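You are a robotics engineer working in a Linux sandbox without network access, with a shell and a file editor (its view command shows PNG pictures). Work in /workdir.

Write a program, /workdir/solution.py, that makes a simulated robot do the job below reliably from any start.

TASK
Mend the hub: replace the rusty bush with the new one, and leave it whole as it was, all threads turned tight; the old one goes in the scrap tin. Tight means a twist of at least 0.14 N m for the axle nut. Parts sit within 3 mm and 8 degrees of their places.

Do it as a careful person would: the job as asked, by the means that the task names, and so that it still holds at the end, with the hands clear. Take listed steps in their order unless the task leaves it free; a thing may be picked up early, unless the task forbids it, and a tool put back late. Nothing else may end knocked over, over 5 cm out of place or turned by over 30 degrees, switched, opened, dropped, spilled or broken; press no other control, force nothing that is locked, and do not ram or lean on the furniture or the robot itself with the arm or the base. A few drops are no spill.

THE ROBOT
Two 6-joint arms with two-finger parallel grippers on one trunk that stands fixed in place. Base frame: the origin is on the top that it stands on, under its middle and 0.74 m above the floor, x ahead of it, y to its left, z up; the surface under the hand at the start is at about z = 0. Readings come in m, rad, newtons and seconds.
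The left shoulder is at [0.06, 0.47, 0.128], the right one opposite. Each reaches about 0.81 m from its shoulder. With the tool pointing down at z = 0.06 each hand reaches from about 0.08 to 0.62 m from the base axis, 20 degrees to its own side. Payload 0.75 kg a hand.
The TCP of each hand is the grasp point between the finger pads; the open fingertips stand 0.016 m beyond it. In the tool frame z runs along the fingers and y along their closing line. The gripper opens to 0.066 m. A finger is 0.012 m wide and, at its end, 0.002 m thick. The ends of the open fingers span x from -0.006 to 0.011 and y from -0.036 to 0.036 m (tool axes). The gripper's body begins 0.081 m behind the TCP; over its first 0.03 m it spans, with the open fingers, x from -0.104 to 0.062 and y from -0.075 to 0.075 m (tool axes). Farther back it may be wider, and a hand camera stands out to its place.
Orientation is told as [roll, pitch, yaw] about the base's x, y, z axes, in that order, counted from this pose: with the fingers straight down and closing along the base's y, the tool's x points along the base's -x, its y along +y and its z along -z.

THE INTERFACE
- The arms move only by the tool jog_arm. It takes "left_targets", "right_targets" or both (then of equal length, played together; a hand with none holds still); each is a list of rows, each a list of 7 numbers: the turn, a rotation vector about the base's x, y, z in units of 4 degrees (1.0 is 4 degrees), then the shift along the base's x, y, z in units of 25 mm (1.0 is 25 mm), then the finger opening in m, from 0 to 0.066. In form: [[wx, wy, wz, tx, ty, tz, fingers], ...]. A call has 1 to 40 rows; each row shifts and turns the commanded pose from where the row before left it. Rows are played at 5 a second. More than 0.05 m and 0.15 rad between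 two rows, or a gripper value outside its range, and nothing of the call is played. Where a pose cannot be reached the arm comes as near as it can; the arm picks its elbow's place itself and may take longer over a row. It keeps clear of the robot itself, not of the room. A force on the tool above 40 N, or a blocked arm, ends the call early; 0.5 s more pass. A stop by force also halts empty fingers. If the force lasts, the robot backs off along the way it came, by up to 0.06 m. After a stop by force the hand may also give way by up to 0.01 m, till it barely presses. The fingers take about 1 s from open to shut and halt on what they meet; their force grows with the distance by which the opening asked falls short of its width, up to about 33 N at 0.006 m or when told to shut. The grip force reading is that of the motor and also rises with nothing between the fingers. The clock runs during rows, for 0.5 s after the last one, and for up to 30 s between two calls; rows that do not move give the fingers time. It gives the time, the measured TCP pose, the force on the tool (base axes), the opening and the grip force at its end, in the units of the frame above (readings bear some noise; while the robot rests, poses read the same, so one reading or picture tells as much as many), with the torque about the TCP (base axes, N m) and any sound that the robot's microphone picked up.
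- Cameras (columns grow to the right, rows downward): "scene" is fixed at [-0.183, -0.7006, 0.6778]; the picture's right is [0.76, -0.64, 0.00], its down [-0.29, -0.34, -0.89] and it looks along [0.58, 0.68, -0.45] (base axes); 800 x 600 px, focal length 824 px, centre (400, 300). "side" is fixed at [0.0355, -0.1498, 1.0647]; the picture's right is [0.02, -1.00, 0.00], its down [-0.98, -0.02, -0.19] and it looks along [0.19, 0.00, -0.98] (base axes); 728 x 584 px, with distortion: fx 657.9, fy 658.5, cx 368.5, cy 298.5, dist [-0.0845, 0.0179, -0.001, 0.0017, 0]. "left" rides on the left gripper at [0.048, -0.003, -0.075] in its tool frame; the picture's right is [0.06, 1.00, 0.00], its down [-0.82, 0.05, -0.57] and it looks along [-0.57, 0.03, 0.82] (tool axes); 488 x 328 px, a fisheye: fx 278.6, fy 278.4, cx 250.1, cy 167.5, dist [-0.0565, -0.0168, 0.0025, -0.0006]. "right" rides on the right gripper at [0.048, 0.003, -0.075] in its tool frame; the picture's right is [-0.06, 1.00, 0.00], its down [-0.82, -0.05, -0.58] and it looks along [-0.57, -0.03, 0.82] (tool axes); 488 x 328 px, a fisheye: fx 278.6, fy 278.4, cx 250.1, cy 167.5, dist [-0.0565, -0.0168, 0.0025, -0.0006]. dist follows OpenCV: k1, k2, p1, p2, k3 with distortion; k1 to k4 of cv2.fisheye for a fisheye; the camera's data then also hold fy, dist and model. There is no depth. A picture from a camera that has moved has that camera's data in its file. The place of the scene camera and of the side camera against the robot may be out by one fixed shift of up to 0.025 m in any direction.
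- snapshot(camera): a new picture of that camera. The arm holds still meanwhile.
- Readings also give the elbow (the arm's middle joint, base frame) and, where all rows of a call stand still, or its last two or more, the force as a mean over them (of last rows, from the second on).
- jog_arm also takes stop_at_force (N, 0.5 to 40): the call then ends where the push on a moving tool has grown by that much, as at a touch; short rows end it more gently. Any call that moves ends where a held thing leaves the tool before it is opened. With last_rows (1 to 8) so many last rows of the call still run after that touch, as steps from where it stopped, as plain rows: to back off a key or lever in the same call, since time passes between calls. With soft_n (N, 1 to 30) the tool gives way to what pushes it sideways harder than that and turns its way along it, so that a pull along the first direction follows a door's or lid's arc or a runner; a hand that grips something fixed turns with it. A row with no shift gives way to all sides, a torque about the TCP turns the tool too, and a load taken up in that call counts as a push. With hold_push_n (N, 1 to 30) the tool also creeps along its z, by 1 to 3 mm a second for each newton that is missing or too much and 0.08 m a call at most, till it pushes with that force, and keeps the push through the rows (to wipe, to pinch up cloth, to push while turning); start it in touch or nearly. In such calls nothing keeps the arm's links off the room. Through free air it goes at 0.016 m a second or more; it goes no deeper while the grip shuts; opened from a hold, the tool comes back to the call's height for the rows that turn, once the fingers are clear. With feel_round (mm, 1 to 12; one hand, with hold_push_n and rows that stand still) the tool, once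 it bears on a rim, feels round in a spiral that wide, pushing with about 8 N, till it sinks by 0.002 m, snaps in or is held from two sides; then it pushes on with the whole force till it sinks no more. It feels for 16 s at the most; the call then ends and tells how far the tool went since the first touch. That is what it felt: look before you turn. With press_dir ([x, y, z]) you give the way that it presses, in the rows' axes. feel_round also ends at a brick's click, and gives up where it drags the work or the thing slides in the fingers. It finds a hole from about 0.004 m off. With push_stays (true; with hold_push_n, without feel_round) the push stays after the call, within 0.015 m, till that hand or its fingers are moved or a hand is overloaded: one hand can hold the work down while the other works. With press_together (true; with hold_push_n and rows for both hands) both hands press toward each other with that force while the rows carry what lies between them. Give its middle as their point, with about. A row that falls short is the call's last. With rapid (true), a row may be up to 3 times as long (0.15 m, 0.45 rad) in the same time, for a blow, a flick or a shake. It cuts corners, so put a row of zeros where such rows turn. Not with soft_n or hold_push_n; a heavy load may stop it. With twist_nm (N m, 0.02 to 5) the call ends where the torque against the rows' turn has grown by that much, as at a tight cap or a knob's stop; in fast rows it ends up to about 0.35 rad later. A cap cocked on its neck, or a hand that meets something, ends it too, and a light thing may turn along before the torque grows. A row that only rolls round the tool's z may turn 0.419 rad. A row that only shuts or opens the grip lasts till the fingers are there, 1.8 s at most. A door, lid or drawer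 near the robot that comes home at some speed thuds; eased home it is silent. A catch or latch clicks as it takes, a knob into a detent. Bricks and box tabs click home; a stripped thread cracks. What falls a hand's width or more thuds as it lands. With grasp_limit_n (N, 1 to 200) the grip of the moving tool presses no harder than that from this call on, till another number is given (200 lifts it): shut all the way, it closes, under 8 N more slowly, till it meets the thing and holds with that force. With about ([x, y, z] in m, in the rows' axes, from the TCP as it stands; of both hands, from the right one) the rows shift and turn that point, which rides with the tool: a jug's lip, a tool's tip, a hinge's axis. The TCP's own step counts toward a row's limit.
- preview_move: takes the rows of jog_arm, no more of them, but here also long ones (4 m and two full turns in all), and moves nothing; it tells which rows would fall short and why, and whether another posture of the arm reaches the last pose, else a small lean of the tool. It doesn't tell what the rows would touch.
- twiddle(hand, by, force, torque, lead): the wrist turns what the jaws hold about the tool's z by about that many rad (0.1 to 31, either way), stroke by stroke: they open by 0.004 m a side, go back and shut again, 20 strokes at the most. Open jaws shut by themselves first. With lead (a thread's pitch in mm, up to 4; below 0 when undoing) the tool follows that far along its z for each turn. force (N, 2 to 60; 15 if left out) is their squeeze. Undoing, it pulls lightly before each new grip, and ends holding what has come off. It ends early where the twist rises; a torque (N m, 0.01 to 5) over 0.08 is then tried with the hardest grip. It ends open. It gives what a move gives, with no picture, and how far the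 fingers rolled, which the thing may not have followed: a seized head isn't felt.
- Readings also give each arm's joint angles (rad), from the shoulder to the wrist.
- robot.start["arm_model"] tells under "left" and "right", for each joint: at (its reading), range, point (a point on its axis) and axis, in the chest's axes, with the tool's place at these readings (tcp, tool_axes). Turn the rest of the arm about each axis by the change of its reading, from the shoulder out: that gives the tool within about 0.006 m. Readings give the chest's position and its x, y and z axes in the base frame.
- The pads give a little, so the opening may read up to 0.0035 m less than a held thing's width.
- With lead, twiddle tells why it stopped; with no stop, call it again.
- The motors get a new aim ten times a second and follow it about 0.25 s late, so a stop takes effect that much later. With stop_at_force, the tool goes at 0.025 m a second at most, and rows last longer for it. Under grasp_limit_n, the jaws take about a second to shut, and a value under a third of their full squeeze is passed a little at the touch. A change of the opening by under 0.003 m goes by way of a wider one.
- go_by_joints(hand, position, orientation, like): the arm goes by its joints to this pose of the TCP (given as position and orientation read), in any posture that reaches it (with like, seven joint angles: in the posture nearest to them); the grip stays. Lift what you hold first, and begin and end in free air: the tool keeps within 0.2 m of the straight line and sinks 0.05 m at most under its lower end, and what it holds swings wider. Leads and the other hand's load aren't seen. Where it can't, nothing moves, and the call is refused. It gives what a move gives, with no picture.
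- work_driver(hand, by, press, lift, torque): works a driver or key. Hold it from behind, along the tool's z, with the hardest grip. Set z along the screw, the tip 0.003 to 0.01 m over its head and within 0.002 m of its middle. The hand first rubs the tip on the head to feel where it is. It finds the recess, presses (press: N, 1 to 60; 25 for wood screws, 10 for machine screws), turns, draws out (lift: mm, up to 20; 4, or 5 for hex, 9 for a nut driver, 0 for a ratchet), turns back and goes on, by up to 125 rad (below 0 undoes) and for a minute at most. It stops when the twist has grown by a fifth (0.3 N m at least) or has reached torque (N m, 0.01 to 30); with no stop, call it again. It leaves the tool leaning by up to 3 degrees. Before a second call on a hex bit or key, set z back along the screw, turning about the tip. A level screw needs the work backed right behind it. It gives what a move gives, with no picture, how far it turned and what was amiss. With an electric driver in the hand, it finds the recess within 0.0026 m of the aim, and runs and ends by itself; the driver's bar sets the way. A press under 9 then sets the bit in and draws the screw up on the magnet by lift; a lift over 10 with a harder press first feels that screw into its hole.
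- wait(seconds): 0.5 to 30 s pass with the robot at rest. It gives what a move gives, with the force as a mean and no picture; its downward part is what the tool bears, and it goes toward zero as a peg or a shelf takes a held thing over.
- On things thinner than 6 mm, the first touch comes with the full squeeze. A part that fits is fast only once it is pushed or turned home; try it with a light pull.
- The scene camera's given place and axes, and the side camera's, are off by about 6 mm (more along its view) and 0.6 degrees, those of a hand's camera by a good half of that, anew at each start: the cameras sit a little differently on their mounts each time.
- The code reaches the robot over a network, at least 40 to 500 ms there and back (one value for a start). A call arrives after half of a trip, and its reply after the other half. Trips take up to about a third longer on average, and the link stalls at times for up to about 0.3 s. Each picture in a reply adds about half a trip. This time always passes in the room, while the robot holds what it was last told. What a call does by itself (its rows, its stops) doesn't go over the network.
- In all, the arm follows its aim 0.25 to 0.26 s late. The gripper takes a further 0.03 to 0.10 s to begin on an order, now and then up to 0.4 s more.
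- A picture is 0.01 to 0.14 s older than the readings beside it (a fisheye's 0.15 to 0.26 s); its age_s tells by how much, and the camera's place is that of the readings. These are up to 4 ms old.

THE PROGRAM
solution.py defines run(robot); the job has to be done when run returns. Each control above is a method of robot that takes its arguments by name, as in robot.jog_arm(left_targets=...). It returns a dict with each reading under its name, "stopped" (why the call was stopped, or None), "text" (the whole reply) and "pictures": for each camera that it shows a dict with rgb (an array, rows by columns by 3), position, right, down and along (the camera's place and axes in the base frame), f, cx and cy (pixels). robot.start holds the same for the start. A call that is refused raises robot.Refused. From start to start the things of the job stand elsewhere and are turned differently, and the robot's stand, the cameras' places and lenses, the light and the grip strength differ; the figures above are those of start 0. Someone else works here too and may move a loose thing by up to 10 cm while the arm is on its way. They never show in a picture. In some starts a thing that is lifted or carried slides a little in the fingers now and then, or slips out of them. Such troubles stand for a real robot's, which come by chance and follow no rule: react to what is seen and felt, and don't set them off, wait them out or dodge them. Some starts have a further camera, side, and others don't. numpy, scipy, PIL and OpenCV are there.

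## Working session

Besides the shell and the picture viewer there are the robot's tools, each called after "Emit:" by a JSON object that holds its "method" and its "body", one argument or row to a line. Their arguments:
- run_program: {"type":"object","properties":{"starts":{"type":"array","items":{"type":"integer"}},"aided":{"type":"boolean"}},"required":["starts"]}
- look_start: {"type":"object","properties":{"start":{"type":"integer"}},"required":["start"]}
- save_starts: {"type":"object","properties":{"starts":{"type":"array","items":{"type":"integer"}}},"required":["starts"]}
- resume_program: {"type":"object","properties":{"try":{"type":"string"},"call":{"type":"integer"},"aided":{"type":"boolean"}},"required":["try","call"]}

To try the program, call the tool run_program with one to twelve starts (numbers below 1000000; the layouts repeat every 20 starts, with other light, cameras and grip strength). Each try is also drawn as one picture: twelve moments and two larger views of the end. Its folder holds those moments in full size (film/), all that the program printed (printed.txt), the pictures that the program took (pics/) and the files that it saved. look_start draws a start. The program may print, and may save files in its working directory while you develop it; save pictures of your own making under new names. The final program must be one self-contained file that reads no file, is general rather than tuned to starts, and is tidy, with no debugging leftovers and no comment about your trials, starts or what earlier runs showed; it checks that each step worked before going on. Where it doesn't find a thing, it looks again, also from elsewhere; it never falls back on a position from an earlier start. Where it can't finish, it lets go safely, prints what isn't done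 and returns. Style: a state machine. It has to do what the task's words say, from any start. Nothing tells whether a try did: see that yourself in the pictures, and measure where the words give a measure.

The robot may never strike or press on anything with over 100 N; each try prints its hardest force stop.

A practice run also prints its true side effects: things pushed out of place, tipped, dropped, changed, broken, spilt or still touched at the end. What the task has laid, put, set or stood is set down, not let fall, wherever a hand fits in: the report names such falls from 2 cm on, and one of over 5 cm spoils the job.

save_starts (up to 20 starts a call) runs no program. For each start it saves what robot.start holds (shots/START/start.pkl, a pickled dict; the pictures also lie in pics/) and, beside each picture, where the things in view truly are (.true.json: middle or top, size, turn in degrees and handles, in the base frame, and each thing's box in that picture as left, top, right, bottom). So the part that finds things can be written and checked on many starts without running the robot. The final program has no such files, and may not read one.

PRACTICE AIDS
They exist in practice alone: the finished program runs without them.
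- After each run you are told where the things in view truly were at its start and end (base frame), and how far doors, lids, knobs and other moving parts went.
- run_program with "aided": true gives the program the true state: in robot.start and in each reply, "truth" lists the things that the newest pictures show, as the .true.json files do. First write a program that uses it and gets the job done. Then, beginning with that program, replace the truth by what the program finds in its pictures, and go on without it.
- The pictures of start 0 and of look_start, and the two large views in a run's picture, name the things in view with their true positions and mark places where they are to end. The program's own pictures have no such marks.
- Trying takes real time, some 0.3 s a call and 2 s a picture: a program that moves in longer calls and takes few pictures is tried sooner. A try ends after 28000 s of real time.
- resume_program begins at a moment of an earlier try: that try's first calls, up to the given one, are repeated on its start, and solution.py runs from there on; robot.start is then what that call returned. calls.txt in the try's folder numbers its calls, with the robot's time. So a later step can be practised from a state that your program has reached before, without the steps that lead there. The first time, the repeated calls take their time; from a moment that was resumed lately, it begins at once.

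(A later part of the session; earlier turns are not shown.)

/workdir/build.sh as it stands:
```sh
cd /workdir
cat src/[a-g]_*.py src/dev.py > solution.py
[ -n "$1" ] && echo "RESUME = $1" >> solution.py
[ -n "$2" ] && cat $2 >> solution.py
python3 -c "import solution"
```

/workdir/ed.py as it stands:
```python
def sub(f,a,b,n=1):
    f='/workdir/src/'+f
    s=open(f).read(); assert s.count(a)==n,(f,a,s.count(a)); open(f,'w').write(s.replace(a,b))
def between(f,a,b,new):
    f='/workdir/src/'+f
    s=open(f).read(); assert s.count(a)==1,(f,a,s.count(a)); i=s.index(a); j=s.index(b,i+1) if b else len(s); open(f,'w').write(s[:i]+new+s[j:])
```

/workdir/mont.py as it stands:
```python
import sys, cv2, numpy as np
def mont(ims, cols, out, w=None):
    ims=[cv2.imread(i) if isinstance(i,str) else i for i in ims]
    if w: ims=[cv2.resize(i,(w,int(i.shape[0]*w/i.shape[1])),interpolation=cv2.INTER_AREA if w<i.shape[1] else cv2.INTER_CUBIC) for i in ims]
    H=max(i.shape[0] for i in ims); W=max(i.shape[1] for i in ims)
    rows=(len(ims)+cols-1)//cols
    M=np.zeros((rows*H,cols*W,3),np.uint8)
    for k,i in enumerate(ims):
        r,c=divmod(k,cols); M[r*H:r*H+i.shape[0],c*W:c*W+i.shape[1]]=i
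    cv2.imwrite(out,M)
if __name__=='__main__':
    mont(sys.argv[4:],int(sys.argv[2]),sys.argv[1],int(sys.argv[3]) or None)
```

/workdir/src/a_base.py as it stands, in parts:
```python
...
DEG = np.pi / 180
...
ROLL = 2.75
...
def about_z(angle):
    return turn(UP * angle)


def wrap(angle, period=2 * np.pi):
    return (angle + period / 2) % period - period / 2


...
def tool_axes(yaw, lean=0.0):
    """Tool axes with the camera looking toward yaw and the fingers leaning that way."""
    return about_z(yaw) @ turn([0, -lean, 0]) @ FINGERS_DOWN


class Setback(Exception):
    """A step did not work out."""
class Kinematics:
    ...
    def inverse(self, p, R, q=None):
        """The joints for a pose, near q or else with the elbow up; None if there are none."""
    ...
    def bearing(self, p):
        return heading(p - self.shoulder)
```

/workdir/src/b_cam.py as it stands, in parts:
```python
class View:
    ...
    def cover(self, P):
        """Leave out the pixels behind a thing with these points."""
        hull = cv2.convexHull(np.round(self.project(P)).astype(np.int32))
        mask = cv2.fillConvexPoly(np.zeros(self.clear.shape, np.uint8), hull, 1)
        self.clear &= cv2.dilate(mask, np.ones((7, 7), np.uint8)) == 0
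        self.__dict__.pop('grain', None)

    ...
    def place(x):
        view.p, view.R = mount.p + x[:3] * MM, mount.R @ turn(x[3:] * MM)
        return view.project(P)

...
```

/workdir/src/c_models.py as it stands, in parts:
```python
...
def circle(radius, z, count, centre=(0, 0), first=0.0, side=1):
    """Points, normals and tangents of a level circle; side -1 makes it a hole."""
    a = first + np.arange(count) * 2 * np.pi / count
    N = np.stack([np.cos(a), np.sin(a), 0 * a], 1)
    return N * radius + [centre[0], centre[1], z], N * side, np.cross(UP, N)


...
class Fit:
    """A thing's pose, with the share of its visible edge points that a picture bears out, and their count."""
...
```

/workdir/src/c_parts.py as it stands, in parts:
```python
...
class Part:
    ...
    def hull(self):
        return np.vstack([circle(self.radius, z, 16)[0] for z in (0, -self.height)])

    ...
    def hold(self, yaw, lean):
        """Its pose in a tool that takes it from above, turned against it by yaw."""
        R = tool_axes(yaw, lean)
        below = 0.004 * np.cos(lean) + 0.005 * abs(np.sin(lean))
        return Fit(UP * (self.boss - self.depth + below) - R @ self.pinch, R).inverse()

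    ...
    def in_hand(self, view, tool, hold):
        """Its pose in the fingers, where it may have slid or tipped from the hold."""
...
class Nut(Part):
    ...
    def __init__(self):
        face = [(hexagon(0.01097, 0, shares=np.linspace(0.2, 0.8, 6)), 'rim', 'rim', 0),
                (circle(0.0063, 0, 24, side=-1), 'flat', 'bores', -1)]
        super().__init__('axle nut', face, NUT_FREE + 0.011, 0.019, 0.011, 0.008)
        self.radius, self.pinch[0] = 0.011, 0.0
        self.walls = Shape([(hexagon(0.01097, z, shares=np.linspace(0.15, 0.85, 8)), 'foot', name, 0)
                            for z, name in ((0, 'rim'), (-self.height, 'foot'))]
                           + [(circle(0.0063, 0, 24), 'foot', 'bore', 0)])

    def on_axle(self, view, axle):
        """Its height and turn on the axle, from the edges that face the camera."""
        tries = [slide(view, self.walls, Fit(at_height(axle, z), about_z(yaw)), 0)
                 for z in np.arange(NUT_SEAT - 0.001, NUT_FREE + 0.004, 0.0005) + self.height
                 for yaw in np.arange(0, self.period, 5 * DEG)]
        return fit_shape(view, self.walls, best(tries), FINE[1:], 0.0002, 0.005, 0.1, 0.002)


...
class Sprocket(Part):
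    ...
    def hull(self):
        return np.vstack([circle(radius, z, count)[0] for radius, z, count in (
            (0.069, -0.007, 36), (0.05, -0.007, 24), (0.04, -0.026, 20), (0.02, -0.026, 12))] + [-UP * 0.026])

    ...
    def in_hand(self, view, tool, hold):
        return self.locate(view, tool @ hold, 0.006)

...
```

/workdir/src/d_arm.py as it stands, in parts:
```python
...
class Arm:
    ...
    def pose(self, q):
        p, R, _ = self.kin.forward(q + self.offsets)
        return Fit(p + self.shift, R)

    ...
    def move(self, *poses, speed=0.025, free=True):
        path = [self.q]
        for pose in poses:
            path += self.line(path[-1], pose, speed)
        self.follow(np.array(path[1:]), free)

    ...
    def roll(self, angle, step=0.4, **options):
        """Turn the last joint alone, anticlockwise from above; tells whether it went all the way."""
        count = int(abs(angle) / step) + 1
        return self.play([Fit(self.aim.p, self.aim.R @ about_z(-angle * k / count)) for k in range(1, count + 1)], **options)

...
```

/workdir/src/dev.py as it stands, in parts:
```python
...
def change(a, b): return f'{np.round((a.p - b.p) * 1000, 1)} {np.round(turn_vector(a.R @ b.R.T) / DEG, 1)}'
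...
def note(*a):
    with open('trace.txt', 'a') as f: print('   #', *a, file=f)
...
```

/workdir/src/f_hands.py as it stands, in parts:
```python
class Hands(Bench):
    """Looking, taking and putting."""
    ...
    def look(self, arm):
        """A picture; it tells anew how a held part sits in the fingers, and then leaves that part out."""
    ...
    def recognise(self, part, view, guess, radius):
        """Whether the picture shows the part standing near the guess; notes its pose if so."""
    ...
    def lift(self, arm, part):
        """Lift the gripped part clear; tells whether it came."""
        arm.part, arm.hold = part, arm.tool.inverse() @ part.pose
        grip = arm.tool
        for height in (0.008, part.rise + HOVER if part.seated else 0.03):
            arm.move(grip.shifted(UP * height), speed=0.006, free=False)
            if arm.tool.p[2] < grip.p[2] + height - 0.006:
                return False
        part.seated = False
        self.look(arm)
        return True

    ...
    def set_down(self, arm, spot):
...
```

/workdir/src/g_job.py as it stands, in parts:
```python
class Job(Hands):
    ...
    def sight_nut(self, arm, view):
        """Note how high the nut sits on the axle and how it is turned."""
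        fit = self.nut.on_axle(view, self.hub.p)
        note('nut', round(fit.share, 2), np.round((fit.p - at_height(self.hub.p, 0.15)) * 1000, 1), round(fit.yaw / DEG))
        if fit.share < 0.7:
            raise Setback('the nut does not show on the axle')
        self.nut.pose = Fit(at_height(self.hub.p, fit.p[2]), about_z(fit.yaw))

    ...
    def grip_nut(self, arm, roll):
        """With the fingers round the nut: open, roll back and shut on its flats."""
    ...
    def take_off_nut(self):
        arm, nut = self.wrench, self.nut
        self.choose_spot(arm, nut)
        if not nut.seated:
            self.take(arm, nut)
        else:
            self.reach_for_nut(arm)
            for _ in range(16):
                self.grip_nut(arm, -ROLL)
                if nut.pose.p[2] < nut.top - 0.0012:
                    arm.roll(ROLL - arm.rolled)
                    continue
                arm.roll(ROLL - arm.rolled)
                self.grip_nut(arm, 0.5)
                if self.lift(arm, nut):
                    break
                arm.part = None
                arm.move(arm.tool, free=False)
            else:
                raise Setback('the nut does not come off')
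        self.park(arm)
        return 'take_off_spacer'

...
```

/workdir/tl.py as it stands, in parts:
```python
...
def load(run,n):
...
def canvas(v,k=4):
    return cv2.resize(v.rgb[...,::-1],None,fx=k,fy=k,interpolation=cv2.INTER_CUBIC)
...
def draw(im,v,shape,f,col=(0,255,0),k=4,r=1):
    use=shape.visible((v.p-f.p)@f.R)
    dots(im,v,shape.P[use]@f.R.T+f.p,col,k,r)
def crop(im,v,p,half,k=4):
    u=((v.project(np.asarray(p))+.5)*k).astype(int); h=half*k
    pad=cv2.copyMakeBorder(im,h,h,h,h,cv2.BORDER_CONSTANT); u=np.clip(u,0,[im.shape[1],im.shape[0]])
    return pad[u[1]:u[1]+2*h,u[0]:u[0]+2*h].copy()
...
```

View /workdir/v/a.png

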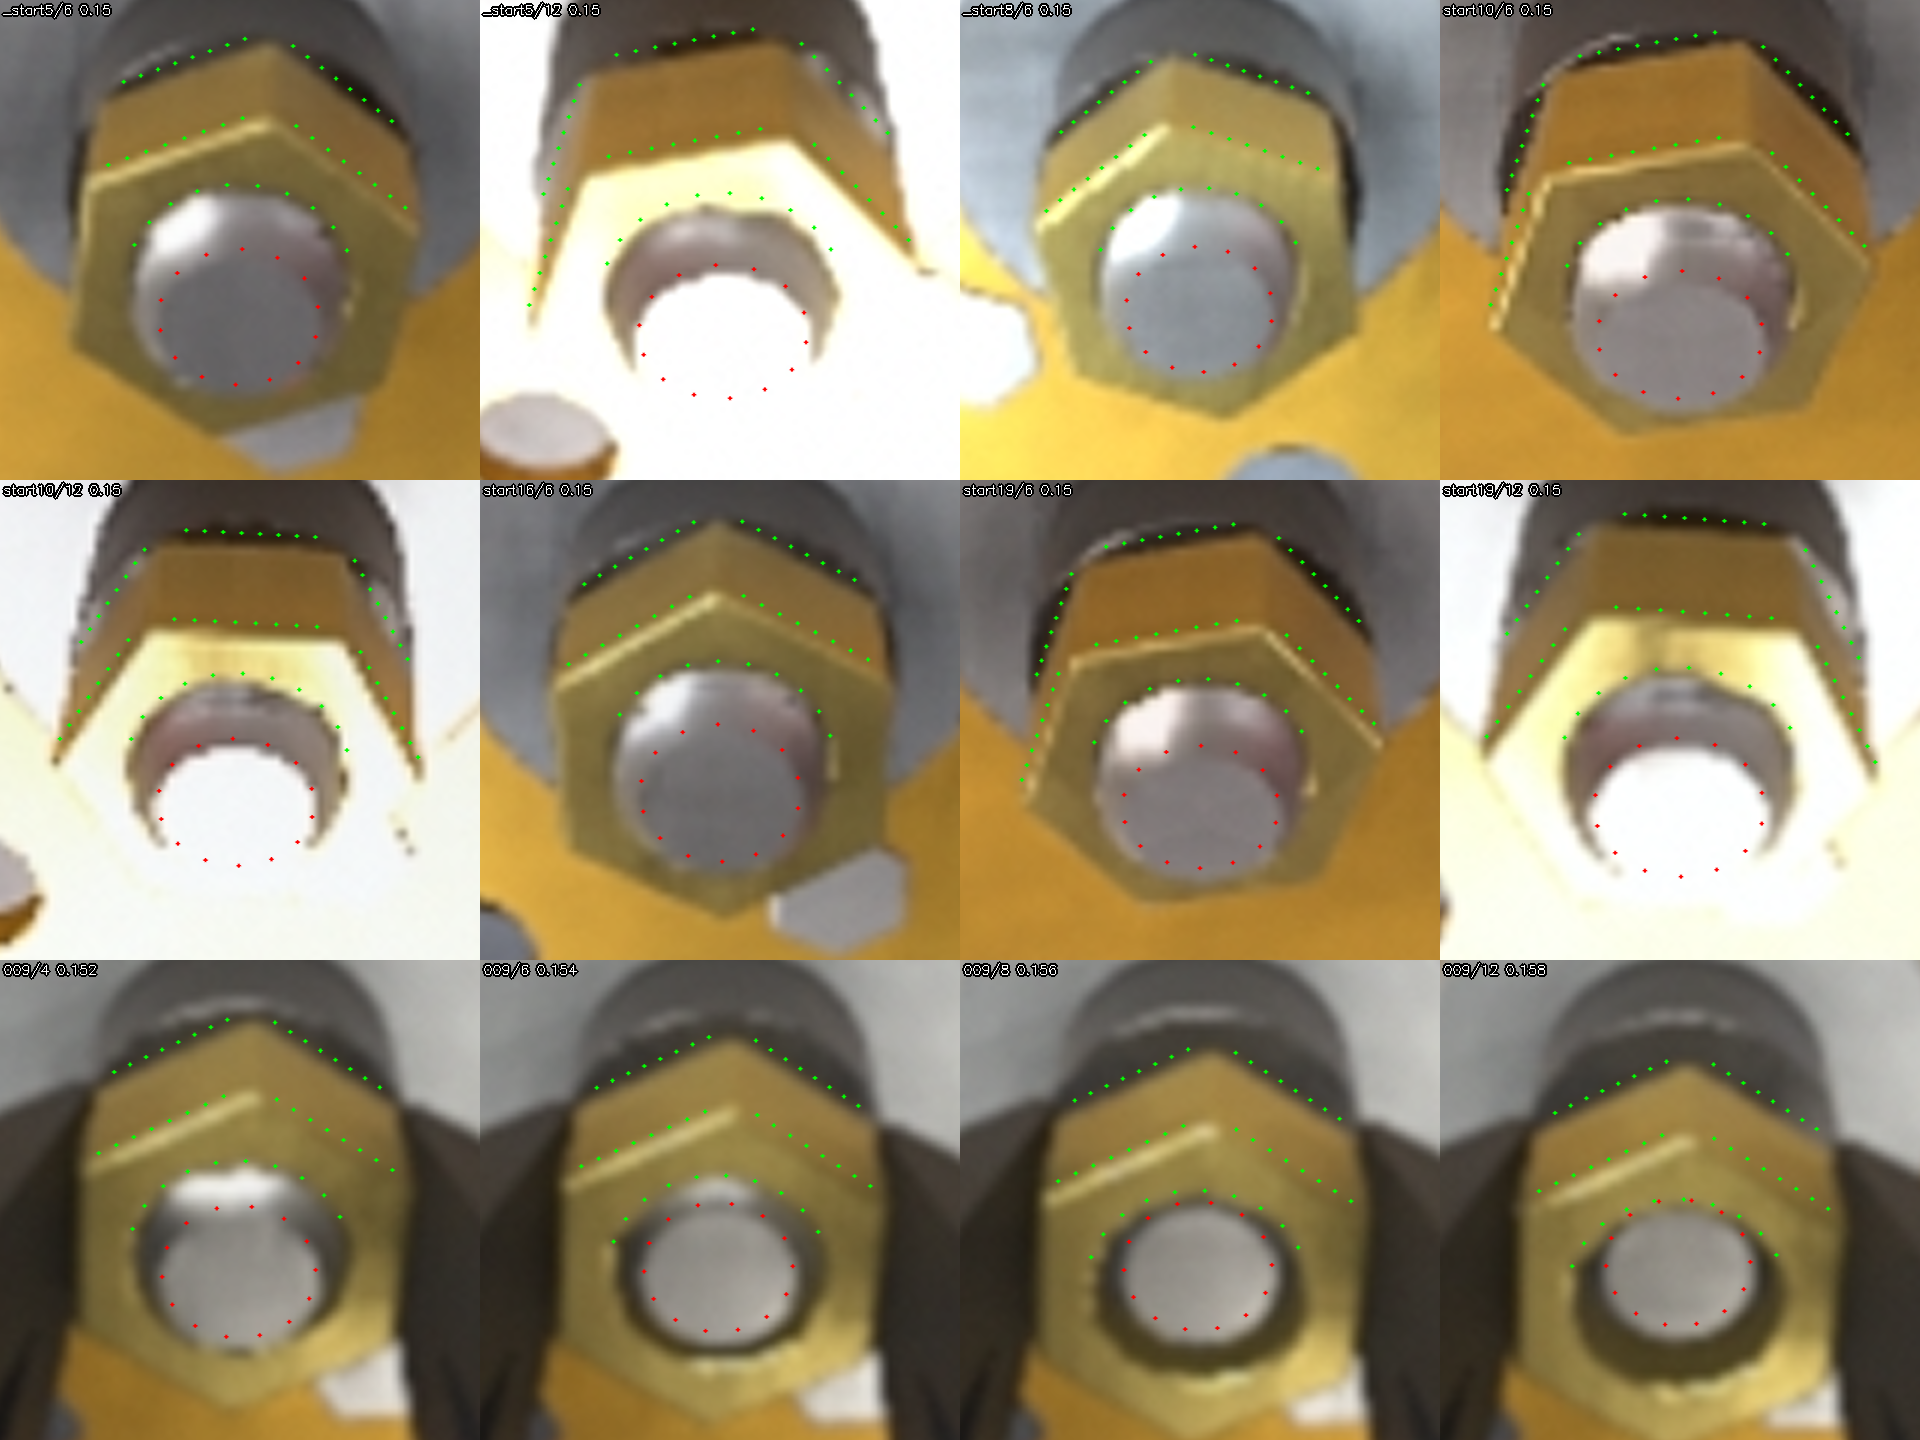

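```bash
cd /workdir; python3 - <<'EOF'
from ed import *
sub('c_parts.py',"((0, 'rim'), (-self.height, 'foot'))","((0.0012, 'rim'), (-0.0094, 'foot'))")
sub('c_parts.py',"[(circle(0.0063, 0, 24), 'foot', 'bore', 0)]","[(circle(0.0063, 0.0009, 24), 'foot', 'bore', 0)]")
sub('g_job.py',"fit.share < 0.7:\n            raise Setback('the nut does","fit.share < 0.45:\n            raise Setback('the nut does")
between('g_job.py','            for _ in range(16):','                self.grip_nut(arm, 0.5)','''            for stroke in range(16):
                self.grip_nut(arm, -ROLL)
                arm.roll(ROLL - arm.rolled)
                if nut.pose.p[2] < nut.top - 0.001 and stroke < 9:
                    continue
''')
EOF
cat > t.py <<'EOF'
from tl import *
nut=Nut(); t0=time.time()
for run,n,p,R,g,yaw,top in pickle.load(open('v/nuts.pkl','rb')):
    v=load(run,n); v.p,v.R=p,R
    f=nut.on_axle(v,g); print(round(f.share,2),round((f.p[2]-top)*1000,1),round(wrap(f.yaw-yaw*DEG,np.pi/3)/DEG),end=' | ')
print(time.time()-t0)
EOF
python3 t.py; ./build.sh "('018',19)"
```

```text
0.91 -0.3 0 | 0.88 -0.3 0 | 0.93 -0.1 0 | 0.81 -0.3 2 | 0.79 0.6 0 | 0.81 0.3 1 | 0.58 -0.9 -3 | 0.95 0.0 0 | 0.98 0.5 0 | 0.93 0.3 0 | 0.88 -0.5 0 | 0.95 -0.3 1 | 0.9 -0.8 1 | 0.95 -0.6 0 | 0.88 -0.4 0 | 0.86 -0.1 -1 | 0.85 -0.3 0 | 0.81 0.1 1 | 0.68 0.2 -1 | 0.69 0.3 -1 | 0.91 -0.2 0 | 0.9 -0.1 0 | 0.88 -0.0 -1 | 0.95 -0.5 1 | 0.83 -0.4 -1 | 0.74 -0.3 0 | 0.75 -0.0 1 | 0.78 -0.3 -3 | 0.68 0.0 2 | 0.61 0.0 0 | 0.76 -0.8 0 | 0.69 0.3 -1 | 0.74 -0.2 -2 | 0.9 0.1 0 | 0.98 0.2 0 | 0.9 0.2 0 | 0.98 0.2 0 | 0.88 0.1 0 | 0.74 -0.1 0 | 0.77 -0.1 0 | 0.85 -0.3 0 | 0.85 -0.2 0 | 0.47 1.1 -3 | 0.47 1.5 -7 | 0.7 -0.0 1 | 0.72 -0.6 0 | 0.58 1.6 -6 | 0.53 1.0 -2 | 0.5 0.7 -4 | 0.49 0.7 0 | 0.47 0.5 -2 | 0.53 0.1 -2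 | 0.74 1.1 0 | 0.62 0.6 1 | 0.62 0.6 -2 | 0.74 1.0 2 | 0.74 0.7 3 | 0.67 1.0 1 | 0.74 0.6 1 | 0.72 0.7 2 | 0.6 0.5 -3 | 11.592271327972412
```

Emit:
{"method": "resume_program", "body": {
  "try": "018_start13",
  "call": 19,
  "aided": true
}}

```text
start 13: the program ran to its end; ended at 226 s after 77 calls; force stops 0; side effects: rh nut is still touched; picture: runs/019_start13/film.png
truly, at the start (base frame, m): rear wheel hub middle [0.321, 0.059, 0.083], turned -94.0 degrees; bush middle [0.256, 0.188, 0.024], turned 72.0 degrees; gold sprocket middle [0.321, 0.059, 0.105], turned -94.0 degrees; axle spacer middle [0.321, 0.059, 0.132], turned -94.0 degrees; axle nut middle [0.321, 0.059, 0.144], turned -94.0 degrees; tin top [0.349, 0.226, 0.016], turned 104.0 degrees; scrap tin middle [0.349, 0.226, 0.027], turned 104.0 degrees; grey job board middle [0.345, 0.027, 0.01], turned -89.0 degrees; orange t-shirt middle [0.458, 0.447, 0.044], its own corners (two of the hem, then the upper outer ends) [[0.552, 0.455, 0.003], [0.448, 0.429, 0.002], [0.539, 0.576, 0.012], [0.527, 0.388, 0.001]], the middle of its top edge [0.348, 0.479, 0.005], 12% lying open; rear hub leaflet middle [0.609, 0.025, 0.133], turned -90.0 degrees
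truly, at the end (base frame, m): rear wheel hub middle [0.321, 0.059, 0.083], turned -94.0 degrees; bush middle [0.256, 0.188, 0.024], turned 72.0 degrees; gold sprocket middle [0.321, 0.059, 0.105], turned -94.0 degrees; axle spacer middle [0.321, 0.059, 0.132], turned -94.0 degrees; axle nut middle [0.321, 0.06, 0.167], turned 160.0 degrees; tin top [0.349, 0.226, 0.016], turned 104.0 degrees; grey job board middle [0.345, 0.027, 0.01], turned -89.0 degrees; scrap tin middle [0.349, 0.226, 0.027], turned 104.0 degrees; brake pad carton middle [0.285, -0.48, 0.011], turned -90.0 degrees; spark plug carton middle [0.215, -0.48, 0.012], turned -90.0 degrees; fork seal carton middle [0.368, -0.48, 0.01], turned -90.0 degrees; rear hub leaflet middle [0.609, 0.025, 0.133], turned -90.0 degrees; green flat box left back ear middle [0.264, -0.59, 0.002], turned to 0.0 degrees (shut 90.0, open 0.0); green flat box left side middle [0.158, -0.589, 0.002], turned to 0.0 degrees (shut 90.0, open 0.0); green flat box left lid wing middle [0.368, -0.6, 0.002], turned to 0.0 degrees (shut 90.0, open 0.0); green flat box left front ear middle [0.051, -0.589, 0.002], turned to -0.0 degrees (shut 90.0, open 0.0)
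truly, parts that move: green flat box left back ear turns from 90 (shut) to 0 (open) degrees: 0 at the start, 0 to 0 on the way, 0 at the end; green flat box left lid wing turns from 90 (shut) to 0 (open) degrees: 0 at the start, 0 to 0 on the way, 0 at the end; green flat box left side turns from 90 (shut) to 0 (open) degrees: 0 at the start, 0 to 0 on the way, 0 at the end; green flat box back wall turns from 90 (shut) to 0 (open) degrees: -0 at the start, -0 to -0 on the way, -0 at the end; green flat box lid turns from 90 (shut) to 0 (open) degrees: 0 at the start, 0 to 0 on the way, 0 at the end; green flat box left front ear turns from 90 (shut) to 0 (open) degrees: -0 at the start, -0 to -0 on the way, -0 at the end
[96] take_off_nut: the axle nut does not sit well in the fingers
```

```bash
cd /workdir; cat runs/019_start13/trace.txt; ls runs/019_start13/*.png | tail -5
```

```text
   # ===== take_off_nut at call 19
20 59 l [212.1 338.5 250. ] [  0.1  -0.8 -41.4] F [0 1 2] Tz -0.06 gap 66.0    
21 snap8 l
   # spot axle nut [0.2709 0.3544 0.006 ]
22 66 l [323.4  59.5 194.4] [ -0.1  -0.4 -57.8] F [-4  6 -4] Tz 0.01 gap 66.0    
23 snap9 l
   # hub 0.92 175 [-0.1  0.2  0.7] [0.1 0.  0. ]
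   # nut 0.69 [ 0.   0.  -0.3] 26
24 68 l [323.6  59.4 193.7] [ -0.2  -0.5 -57.8] F [-3  6 -3] Tz -0.02 gap 35.8    
25 72 l [328.3  46.  177. ] [ -0.3  -0.4 -33.6] F [ 2 -4  4] Tz 0.01 gap 35.8    
26 snap10 l
   # hub 0.9 153 [-0.1 -0.  -0.8] [-0.1 -0.2  0. ]
   # nut 1.0 [-0.  -0.   0.4] 26
27 75 l [328.9  46.  158.1] [  0.3   0.1 -33.5] F [ 0  2 -1] Tz -0.04 gap 35.8    
28 77 l [329.2  45.5 158. ] [  0.3  -0.  -33.5] F [ 2 -4  2] Tz 0.0 gap 35.8    
29 79 l [328.7  45.5 158.7] [ -0.2  -0.1 157.3] F [-5  8 -3] Tz -0.01 gap 35.8    
30 snap11 l
   # hub 0.93 136 [ 1.5 -0.5 -0.6] [ 0.3 -0.   0.1]
   # nut 0.9 [-0.   0.1 -0.4] 28
31 82 l [330.   44.5 156.3] [ -0.2   0.  147.6] F [ 0 -1  0] Tz 0.02 gap 35.8    
32 84 l [328.4  45.1 157.8] [ -0.2  -0.5 147.6] F [0 0 0] Tz 0.02 gap 35.8    
   # grip [ 0.5 -0.3  0.2] [0.4 0.3 0.1]
33 86 l [328.1  45.3 157.8] [ -0.2  -0.6 147.6] F [-2  4  0] Tz 0.0 gap 18.1    
34 90 l [327.4  45.  158.7] [  0.4  -0.5 100. ] F [ 0 -1  2] Tz -0.01 gap 18.1    
35 92 l [327.4  45.2 158.7] [  0.4  -0.5 100.4] F [-2  3 -2] Tz 0.0 gap 36.2    
36 95 l [328.1  45.7 158.6] [ -0.3  -0.6 157.8] F [1 0 0] Tz -0.03 gap 36.2    
37 snap12 l
   # hub 0.92 133 [ 0.  -0.1  0. ] [-0.1  0.   0.1]
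   # nut 0.84 [-0.  -0.   0.9] 39
38 98 l [328.   45.9 155.1] [ -0.3  -0.3 159.4] F [ 4 -6  1] Tz -0.01 gap 36.2    
39 100 l [328.2  45.4 158.1] [ -0.2  -0.2 159.4] F [ 1 -1 -1] Tz 0.0 gap 36.2    
   # grip [ 0.3 -0.  -0.8] [0.2 0.1 0.1]
40 102 l [328.2  45.4 158.2] [ -0.2  -0.2 159.4] F [ 2 -3  0] Tz -0.01 gap 18.2    
41 106 l [327.3  44.6 159.3] [  0.1   0.2 100.3] F [ 4 -6  5] Tz -0.03 gap 18.2    
42 108 l [327.1  45.3 157.3] [  0.2   0.  100.4] F [ 3 -6  2] Tz 0.02 gap 36.3    
43 111 l [327.9  45.5 158.7] [  0.    0.  157.6] F [ 6 -9  4] Tz 0.05 gap 36.3    
44 snap13 l
   # hub 0.93 136 [-0.   0.2  0.4] [ 0.1  0.  -0.1]
   # nut 0.77 [0. 0. 2.] 40
45 114 l [328.1  45.4 159.4] [  0.1   0.1 160. ] F [ 1 -2 -1] Tz 0.0 gap 36.3    
   # grip [ 0.2 -0.  -0.6] [-0.1 -0.1  0.2]
46 116 l [328.1  45.5 159.4] [  0.1   0.1 160. ] F [ 1 -3  0] Tz 0.01 gap 17.8    
47 120 l [327.1  44.8 160.4] [  0.2   0.2 100. ] F [ 2 -3  0] Tz -0.02 gap 17.8    
48 122 l [327.2  44.8 160.5] [  0.2   0.3 100.3] F [ 2 -5  1] Tz -0.02 gap 36.1    
49 125 l [327.9  45.8 160.8] [  0.    0.1 157.7] F [ 4 -7  3] Tz 0.03 gap 36.1    
50 snap14 l
   # hub 0.93 140 [ 0.1 -0.2 -0.3] [-0.1  0.   0.2]
   # nut 0.79 [-0.   0.   2.8] 40
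51 128 l [327.1  45.7 161.4] [  0.1  -0.1 159.9] F [ 4 -6  2] Tz 0.03 gap 36.1    
52 130 l [327.9  45.9 159.7] [  0.1   0.1 160.3] F [ 1 -1 -1] Tz 0.01 gap 36.1    
53 132 l [327.7  45.7 162.2] [  0.1   0.  159.8] F [-1  2 -1] Tz 0.03 gap 36.1    
54 134 l [328.1  45.2 161.5] [  0.2   0.2 160.2] F [ 0 -1  0] Tz 0.0 gap 36.1    
   # grip [ 0.1 -0.2  0.7] [-0.3 -0.1  0.1]
55 136 l [328.2  45.3 161.6] [  0.2   0.3 160.2] F [ 3 -5  2] Tz -0.02 gap 18.2    
56 140 l [327.   44.6 162.4] [ -0.1   0.4 100. ] F [-1  1  1] Tz -0.01 gap 18.2    
57 141 l [327.9  44.6 162.4] [ -0.2   0.5 100.3] F [ 4 -7  3] Tz 0.0 gap 36.0    
58 145 l [329.   45.8 161.5] [  0.1   0.3 157.6] F [ 5 -7  3] Tz -0.04 gap 36.0    
59 snap15 l
   # hub 0.92 140 [ 0.  -0.  -0.1] [ 0.1 -0.  -0.2]
   # nut 0.88 [-0.  -0.   3.9] 39
60 148 l [328.2  45.5 161.4] [  0.2   0.3 158.8] F [1 0 0] Tz -0.02 gap 36.0    
   # grip [ 0.3  0.  -0.4] [-0.3 -0.2 -0. ]
61 150 l [328.3  45.6 161.6] [  0.2   0.3 158.8] F [ 1 -2 -1] Tz 0.0 gap 18.1    
62 154 l [327.1  44.8 162.7] [ -0.2   0.4 100.2] F [ 1 -2  0] Tz -0.03 gap 18.1    
63 155 l [327.1  44.9 162.7] [ -0.2   0.4 100.6] F [ 3 -5  1] Tz -0.01 gap 35.9    
64 159 l [328.4  45.8 162.7] [  0.2   0.4 157.5] F [-1  1 -1] Tz -0.01 gap 35.9    
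65 snap16 l
   # hub 0.92 141 [-0.   0.1  0. ] [-0.1  0.  -0. ]
   # nut 0.95 [-0.  -0.   5.2] 40
66 162 l [327.   45.9 163.9] [  0.1  -0.1 160.2] F [ 3 -6  2] Tz 0.0 gap 35.9    
67 164 l [327.9  46.8 162.4] [  0.1  -0.1 160.2] F [-4  7 -5] Tz 0.0 gap 35.9    
68 166 l [328.8  45.3 162.5] [  0.3   0.4 160.2] F [ 6 -8  4] Tz -0.01 gap 35.9    
69 168 l [328.   45.1 162.6] [  0.2   0.3 160.1] F [ 3 -5  1] Tz 0.01 gap 35.9    
   # grip [ 0.1 -0.3 -0.6] [-0.3 -0.2  0.1]
70 170 l [328.1  45.4 162.5] [  0.2   0.3 160.1] F [ 1 -2  0] Tz 0.04 gap 18.2    
71 173 l [327.1  44.8 163.7] [ -0.2   0.4 100.1] F [ 1 -2 -1] Tz -0.04 gap 18.2    
72 175 l [327.1  44.8 163.6] [ -0.2   0.4 100.5] F [ 3 -4  1] Tz 0.01 gap 35.9    
73 179 l [328.2  45.3 164.6] [  0.1   0.5 157.6] F [ 3 -5  1] Tz -0.01 gap 35.9    
74 snap17 l
   # hub 0.92 143 [0.4 0.3 0.1] [ 0.2 -0.2  0.2]
   # nut 0.88 [-0.  0.  6.] 40
75 182 l [328.5  46.6 165.8] [ -0.    0.2 160. ] F [ 2 -2  1] Tz 0.03 gap 35.9    
76 184 l [327.4  45.4 163.7] [  0.3   0.1 159.7] F [-1  3 -3] Tz 0.0 gap 35.9    
   # grip [-0.5 -0.  -0.3] [-0.3  0.  -0.1]
77 186 l [327.6  45.2 163.9] [  0.4   0.1 159.7] F [-2  3  0] Tz -0.01 gap 18.1    
78 189 l [326.7  44.7 164.7] [-0.2  0.3 99.9] F [ 1 -3  1] Tz -0.04 gap 18.1    
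79 191 l [327.5  44.8 164.9] [ -0.3   0.4 100.5] F [ 4 -6  3] Tz 0.02 gap 36.2    
80 195 l [327.6  45.6 165.9] [  0.2   0.3 157.1] F [0 1 1] Tz -0.03 gap 36.2    
81 snap18 l
   # hub 0.92 143 [-0.7 -0.   0.1] [-0.   0.2 -0.2]
   # nut 0.86 [-0.  -0.   7.2] 41
82 198 l [328.   44.8 166.3] [  0.1   0.1 160.7] F [ 5 -7  3] Tz -0.02 gap 36.2    
83 200 l [327.6  45.6 164.8] [ -0.1  -0.1 160.7] F [ 0  0 -2] Tz 0.0 gap 36.2    
   # grip [-0.3  0.2 -0.3] [ 0.1  0.  -0. ]
84 201 l [327.6  45.5 165. ] [ -0.   -0.1 160.7] F [ 2 -5  2] Tz 0.02 gap 18.1    
85 205 l [327.3  45.5 166.5] [  0.1  -0.1 100.3] F [ 3 -6  4] Tz -0.04 gap 18.1    
86 207 l [327.7  45.2 165.6] [ -0.    0.1 100.6] F [ 5 -7  3] Tz 0.0 gap 36.0    
87 209 l [327.6  45.8 165.5] [  0.    0.1 -39.2] F [-4  6 -4] Tz -0.03 gap 36.0    
88 snap19 l
   # hub 0.96 141 [-1.3  0.5 -0.1] [-0.3  0.   0.1]
   # nut 0.85 [0.1 0.2 7.8] 40
89 213 l [327.1  46.5 164.9] [ -0.1   0.3 -80.2] F [-3  5 -4] Tz 0.0 gap 36.0    
90 215 l [328.1  45.1 167.4] [  0.1  -0.1 -79.9] F [ 4 -7  4] Tz -0.02 gap 36.0    
91 217 l [327.8  45.7 164.1] [  0.    0.  -79.8] F [ 1 -1 -2] Tz 0.0 gap 36.0    
92 219 l [327.9  45.7 166.2] [  0.    0.  -79.8] F [ 5 -8  4] Tz 0.0 gap 36.0    
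   # grip [-0.1  0.2  0.4] [ 0.  -0.   0.1]
93 221 l [328.2  46.1 166.1] [  0.    0.  -79.8] F [ 2 -5  1] Tz 0.04 gap 18.3    
94 223 l [328.5  45.7 175.4] [  0.1  -0.1 -79.8] F [ 4 -8  4] Tz 0.0 gap 18.3    
95 225 l [328.3  46.3 180.8] [  0.    0.1 -79.8] F [ 0 -1 -1] Tz -0.03 gap 18.3    
96 snap20 l
   # in hand axle nut 0.81 [ 1.1 -2.2 -4.3] [0.6 0.1 0. ]
   # take_off_nut: the axle nut does not sit well in the fingers
runs/019_start13/snap016.png
runs/019_start13/snap017.png
runs/019_start13/snap018.png
runs/019_start13/snap019.png
runs/019_start13/snap020.png
```

```bash
cd /workdir; cat > t.py <<'EOF'
from tl import *
nut=Nut(); v=load('019',20); tool=Fit(*v.meta['tool']); hold=Fit(*v.meta['hold'])
ims=[]
f=nut.in_hand(v,tool,hold)
for g in (tool@hold,f):
    im=canvas(v,6); draw(im,v,nut.shape,g,k=6,r=1.5); draw(im,v,nut.walls,g,(0,0,255),k=6,r=1.5); ims.append(crop(im,v,g.p,60,6))
mont(ims,2,'v/a.png')
EOF
python3 t.py
```

```text
(no output)
```

View /workdir/v/a.png

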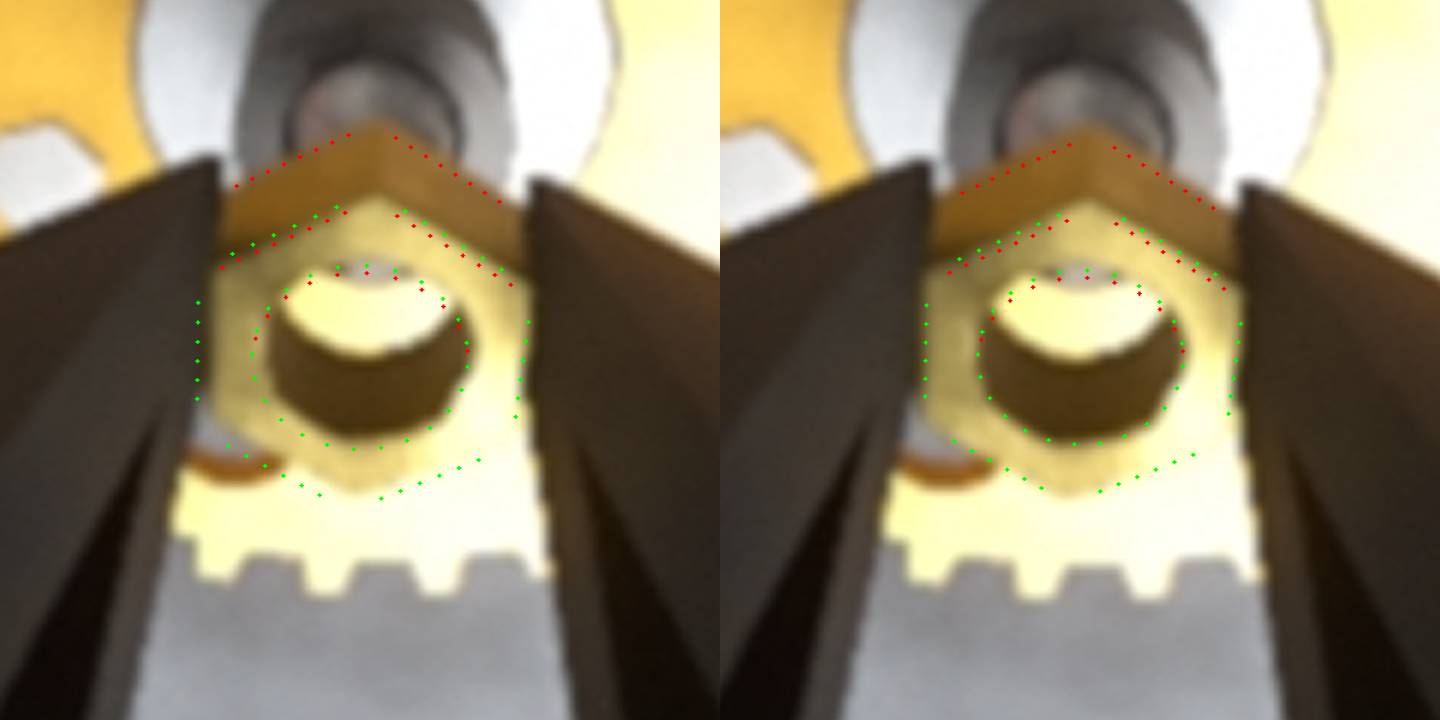

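```bash
cd /workdir; python3 - <<'EOF'
from ed import *
sub('f_hands.py','''        arm.part, arm.hold = part, arm.tool.inverse() @ part.pose
        grip = arm.tool
''','''        grip = arm.tool
        arm.part, arm.hold = part, grip.inverse() @ part.pose
        arm.hold.p[1] = 0
''')
EOF
cat > x_cal.py <<'EOF'
def _look2(self, arm):
    view = arm.look(); part = arm.part
    if part:
        fit = part.in_hand(view, arm.tool, arm.hold)
        note('in hand', part.name, round(fit.share, 2), change(arm.tool.inverse() @ fit, arm.hold))
        if part in (self.bush, self.sprocket) and fit.share > part.sure: arm.hold = arm.tool.inverse() @ fit
        view.cover((arm.tool @ arm.hold).place(part.hull()))
    return view
Hands.look = _look2
def _park(self, arm):
    part = arm.part
    self.set_down(arm, part.spot)
    pose = part.pose = Fit(part.pose.p, about_z(part.pose.yaw))
    self.recognise(part, arm.look(), pose, 0.008); part.pose = pose
    if part is not self.sprocket:
        tool = arm.tool
        for yaw in (1.2, 2.4, -1.2, -2.4):
            arm.move(Fit(tool.p, tool_axes(arm.kin.bearing(tool.p) + yaw)))
            self.recognise(part, arm.look(), pose, 0.008); part.pose = pose
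Hands.park = _park
EOF
./build.sh "('018',19)" x_cal.py
```

```text
(no output)
```

Emit:
{"method": "resume_program", "body": {
  "try": "018_start13",
  "call": 19,
  "aided": true
}}

```text
start 13: the program ran to its end; ended at 331 s after 117 calls; force stops 1, the hardest at 47 N; side effects: rh spacer is still touched; picture: runs/020_start13/film.png
truly, at the start (base frame, m): rear wheel hub middle [0.321, 0.059, 0.083], turned -94.0 degrees; bush middle [0.256, 0.188, 0.024], turned 72.0 degrees; gold sprocket middle [0.321, 0.059, 0.105], turned -94.0 degrees; axle spacer middle [0.321, 0.059, 0.132], turned -94.0 degrees; axle nut middle [0.321, 0.059, 0.144], turned -94.0 degrees; tin top [0.349, 0.226, 0.016], turned 104.0 degrees; scrap tin middle [0.349, 0.226, 0.027], turned 104.0 degrees; grey job board middle [0.345, 0.027, 0.01], turned -89.0 degrees; orange t-shirt middle [0.458, 0.447, 0.044], its own corners (two of the hem, then the upper outer ends) [[0.552, 0.455, 0.003], [0.448, 0.429, 0.002], [0.539, 0.576, 0.012], [0.527, 0.388, 0.001]], the middle of its top edge [0.348, 0.479, 0.005], 12% lying open; rear hub leaflet middle [0.609, 0.025, 0.133], turned -90.0 degrees
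truly, at the end (base frame, m): rear wheel hub middle [0.321, 0.059, 0.083], turned -94.0 degrees; bush middle [0.256, 0.188, 0.024], turned 72.0 degrees; bush middle [0.293, 0.035, 0.09], turned -94.0 degrees; gold sprocket middle [0.321, 0.059, 0.105], turned -94.0 degrees; axle spacer middle [0.158, 0.223, 0.007], turned -110.0 degrees; axle nut middle [0.27, 0.365, 0.006], turned -150.0 degrees; tin top [0.349, 0.226, 0.016], turned 104.0 degrees; scrap tin middle [0.349, 0.226, 0.027], turned 104.0 degrees; brake pad carton middle [0.285, -0.48, 0.011], turned -90.0 degrees; spark plug carton middle [0.215, -0.48, 0.012], turned -90.0 degrees; grey job board middle [0.345, 0.027, 0.01], turned -89.0 degrees; fork seal carton middle [0.368, -0.48, 0.01], turned -90.0 degrees; green flat box left back ear middle [0.264, -0.59, 0.002], turned to 0.0 degrees (shut 90.0, open 0.0); green flat box left side middle [0.158, -0.589, 0.002], turned to 0.0 degrees (shut 90.0, open 0.0); green flat box left lid wing middle [0.368, -0.6, 0.002], turned to 0.0 degrees (shut 90.0, open 0.0); orange t-shirt middle [0.458, 0.447, 0.044], its own corners (two of the hem, then the upper outer ends) [[0.552, 0.455, 0.003], [0.448, 0.429, 0.002], [0.539, 0.576, 0.012], [0.527, 0.388, 0.001]], the middle of its top edge [0.348, 0.479, 0.005], 12% lying open
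truly, parts that move: green flat box left back ear turns from 90 (shut) to 0 (open) degrees: 0 at the start, 0 to 0 on the way, 0 at the end; green flat box left side turns from 90 (shut) to 0 (open) degrees: 0 at the start, 0 to 0 on the way, 0 at the end; green flat box left lid wing turns from 90 (shut) to 0 (open) degrees: 0 at the start, 0 to 0 on the way, 0 at the end; green flat box left front ear turns from 90 (shut) to 0 (open) degrees: -0 at the start, -0 to -0 on the way, -0 at the end; green flat box back wall turns from 90 (shut) to 0 (open) degrees: -0 at the start, -0 to -0 on the way, -0 at the end
[136] take_off_spacer: the left arm was stopped
```

```bash
cd /workdir; sed -n '/^94 /,$p' runs/020_start13/trace.txt
```

```text
94 230 l [271.5 354.9  45.9] [  0.2   0.2 -29.9] F [ 3 -3 -2] Tz -0.02 gap 18.1    
95 snap21 l
   # in hand axle nut 0.96 [-2.4  0.1  4.2] [ 0.6 -0.2 -1.9]
96 233 l [271.3 354.1  40.5] [  0.    0.4 -30.2] F [ 3 -2 -2] Tz -0.06 gap 18.1    
97 234 l [271.6 354.7  35.7] [  0.1   0.2 -30.1] F [ 4 -3 -6] Tz -0.04 gap 18.1    
98 236 l [271.4 355.2  31.5] [  0.1   0.2 -30.2] F [ 1 -1 -4] Tz 0.01 gap 18.1    
99 239 l [271.4 354.9  25.6] [  0.1   0.3 -30.3] F [ 3 -2 -2] Tz -0.05 gap 18.1    
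100 241 l [272.8 354.1  23.6] [  0.2  -0.1 -30. ] F [ 2  0 11] Tz -0.04 gap 18.0    
101 243 l [273.4 353.8  21. ] [  0.2  -0.5 -29.7] F [-9  5 16] Tz 0.07 gap 18.0    
102 245 l [273.4 353.9  21.7] [  0.3  -0.3 -29.8] F [-2  1 -4] Tz 0.04 gap 18.0    
   # lowered [ 2.8 -0.7 -2.7] [ 0.1 -0.4  0.1]
103 246 l [273.8 353.7  21.8] [  0.3  -0.3 -29.9] F [-2  1 -2] Tz -0.04 gap 35.1    
104 249 l [275.5 353.   44. ] [  0.4  -0.8 -29.8] F [ 1 -1  0] Tz 0.05 gap 35.1    
105 snap22 l
   # recognise axle nut 0.98 [ 1.7 -1.1 -2.5] [-0.2 -0.2  0.2]
106 254 l [276.1 352.3  43.4] [ 0.5  0.1 40.3] F [ 3 -1 -1] Tz -0.04 gap 35.1    
107 snap23 l
   # recognise axle nut 0.87 [ 0.7  0.2 -0.4] [ 0.1 -0.1  0.7]
108 259 l [276.2 353.4  46.4] [ -0.3   0.1 109.3] F [2 0 2] Tz 0.06 gap 35.1    
109 snap24 l
   # recognise axle nut 0.9 [-0.4  1.3 -2.6] [0.1 0.1 0.6]
110 269 l [274.  353.7  40. ] [ -0.5   0.  -97.5] F [ 2 -1 -1] Tz -0.01 gap 35.1    
111 270 l [273.8 354.6  40.1] [ -0.7   0.1 -97.5] F [ 1 -1 -6] Tz -0.02 gap 35.1    
112 snap25 l
   # recognise axle nut 0.93 [ 0.7 -2.1 -1.9] [ 0.1 -0.3  1.1]
113 276 l [277.8 353.2  45.5] [   0.3    0.6 -166.1] F [ 3 -2  1] Tz -0.03 gap 35.1    
114 snap26 l
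   # recognise axle nut 0.95 [-0.9 -0.3 -1.9] [0.2 0.1 0.5]
   # ===== take_off_spacer at call 114
115 284 l [211.4 340.4 245.8] [  0.2  -0.2 -41.7] F [-2  2 -1] Tz -0.03 gap 35.1    
116 snap27 l
   # spot spacer [0.1599 0.2134 0.006 ]
117 291 l [321.6  58.9 196.8] [ -0.1  -0.5 -57.9] F [-6  9 -5] Tz -0.01 gap 35.1    
118 snap28 l
   # hub 0.92 157 [ 0.2 -0.5  0.8] [-0.1  0.1 -0.2]
119 293 l [321.2  59.  196.1] [  0.1  -0.4 -57.8] F [-1  2  0] Tz -0.02 gap 42.2    
120 296 l [330.   42.8 162.8] [ -0.2   0.1 -53.8] F [-2  5 -3] Tz 0.04 gap 42.2    
121 snap29 l
   # hub 0.94 145 [-0.   0.2 -1. ] [ 0.  -0.1  0. ]
122 299 l [331.1  43.3 143.5] [  0.3   0.2 -53.9] F [ 2 -3  1] Tz 0.01 gap 42.2    
123 301 l [329.5  43.7 144.4] [ -0.    0.6 -53.4] F [-4  6 -4] Tz -0.03 gap 42.2    
124 303 l [329.5  43.7 144.8] [  0.    0.6 -53.5] F [-4  5 -1] Tz 0.0 gap 21.2    
125 305 l [329.8  43.3 151.9] [  0.    0.6 -53.5] F [-3  3 -4] Tz 0.02 gap 21.2    
126 308 l [328.8  43.9 177.4] [  0.    0.9 -53.5] F [-3  5 -4] Tz 0.0 gap 21.2    
127 snap30 l
   # in hand spacer 0.87 [-0.6  0.1  1.5] [0.1 1.3 0. ]
128 315 l [161.  212.2  45.8] [  0.2   0.7 -69.7] F [ 0  3 -2] Tz 0.03 gap 21.2    
129 snap31 l
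   # in hand spacer 0.79 [-0.4  0.1  1.1] [-0.1  0.6 -0. ]
130 319 l [161.2 211.   39.6] [ -0.    0.6 -69.7] F [ 2 -2 -5] Tz -0.06 gap 21.2    
131 321 l [161.3 210.6  34.6] [  0.2   0.5 -69.5] F [ 1 -3 -3] Tz 0.03 gap 21.2    
132 322 l [161.  210.5  29.7] [ -0.    0.8 -69.8] F [ 1 -2 -4] Tz 0.04 gap 21.2    
133 324 l [161.6 210.8  25.1] [  0.2   0.6 -69.6] F [-1 -1 -3] Tz 0.08 gap 21.2    
134 326 l [162.1 210.5  22.8] [  0.1   0.6 -69.7] F [-1  1  8] Tz -0.05 gap 21.2    
135 329 l [162.8 208.3  19.7] [  0.    0.1 -69.9] F [-1  0 11] Tz 0.07 gap 21.2    
136 331 l [162.8 208.4  19.8] [  0.2   0.  -69.9] F [-1  4  2] Tz 0.01 gap 21.2  stopped in row 4 (left hand): the force on the tool passed its limit at 47 N (the readings {'stopped in row 4 (left hand)': 'the force on the tool passed its limit at 47 N (the readings are from after the stop); the commanded pose is now the measured one'} 
   # take_off_spacer: the left arm was stopped
```

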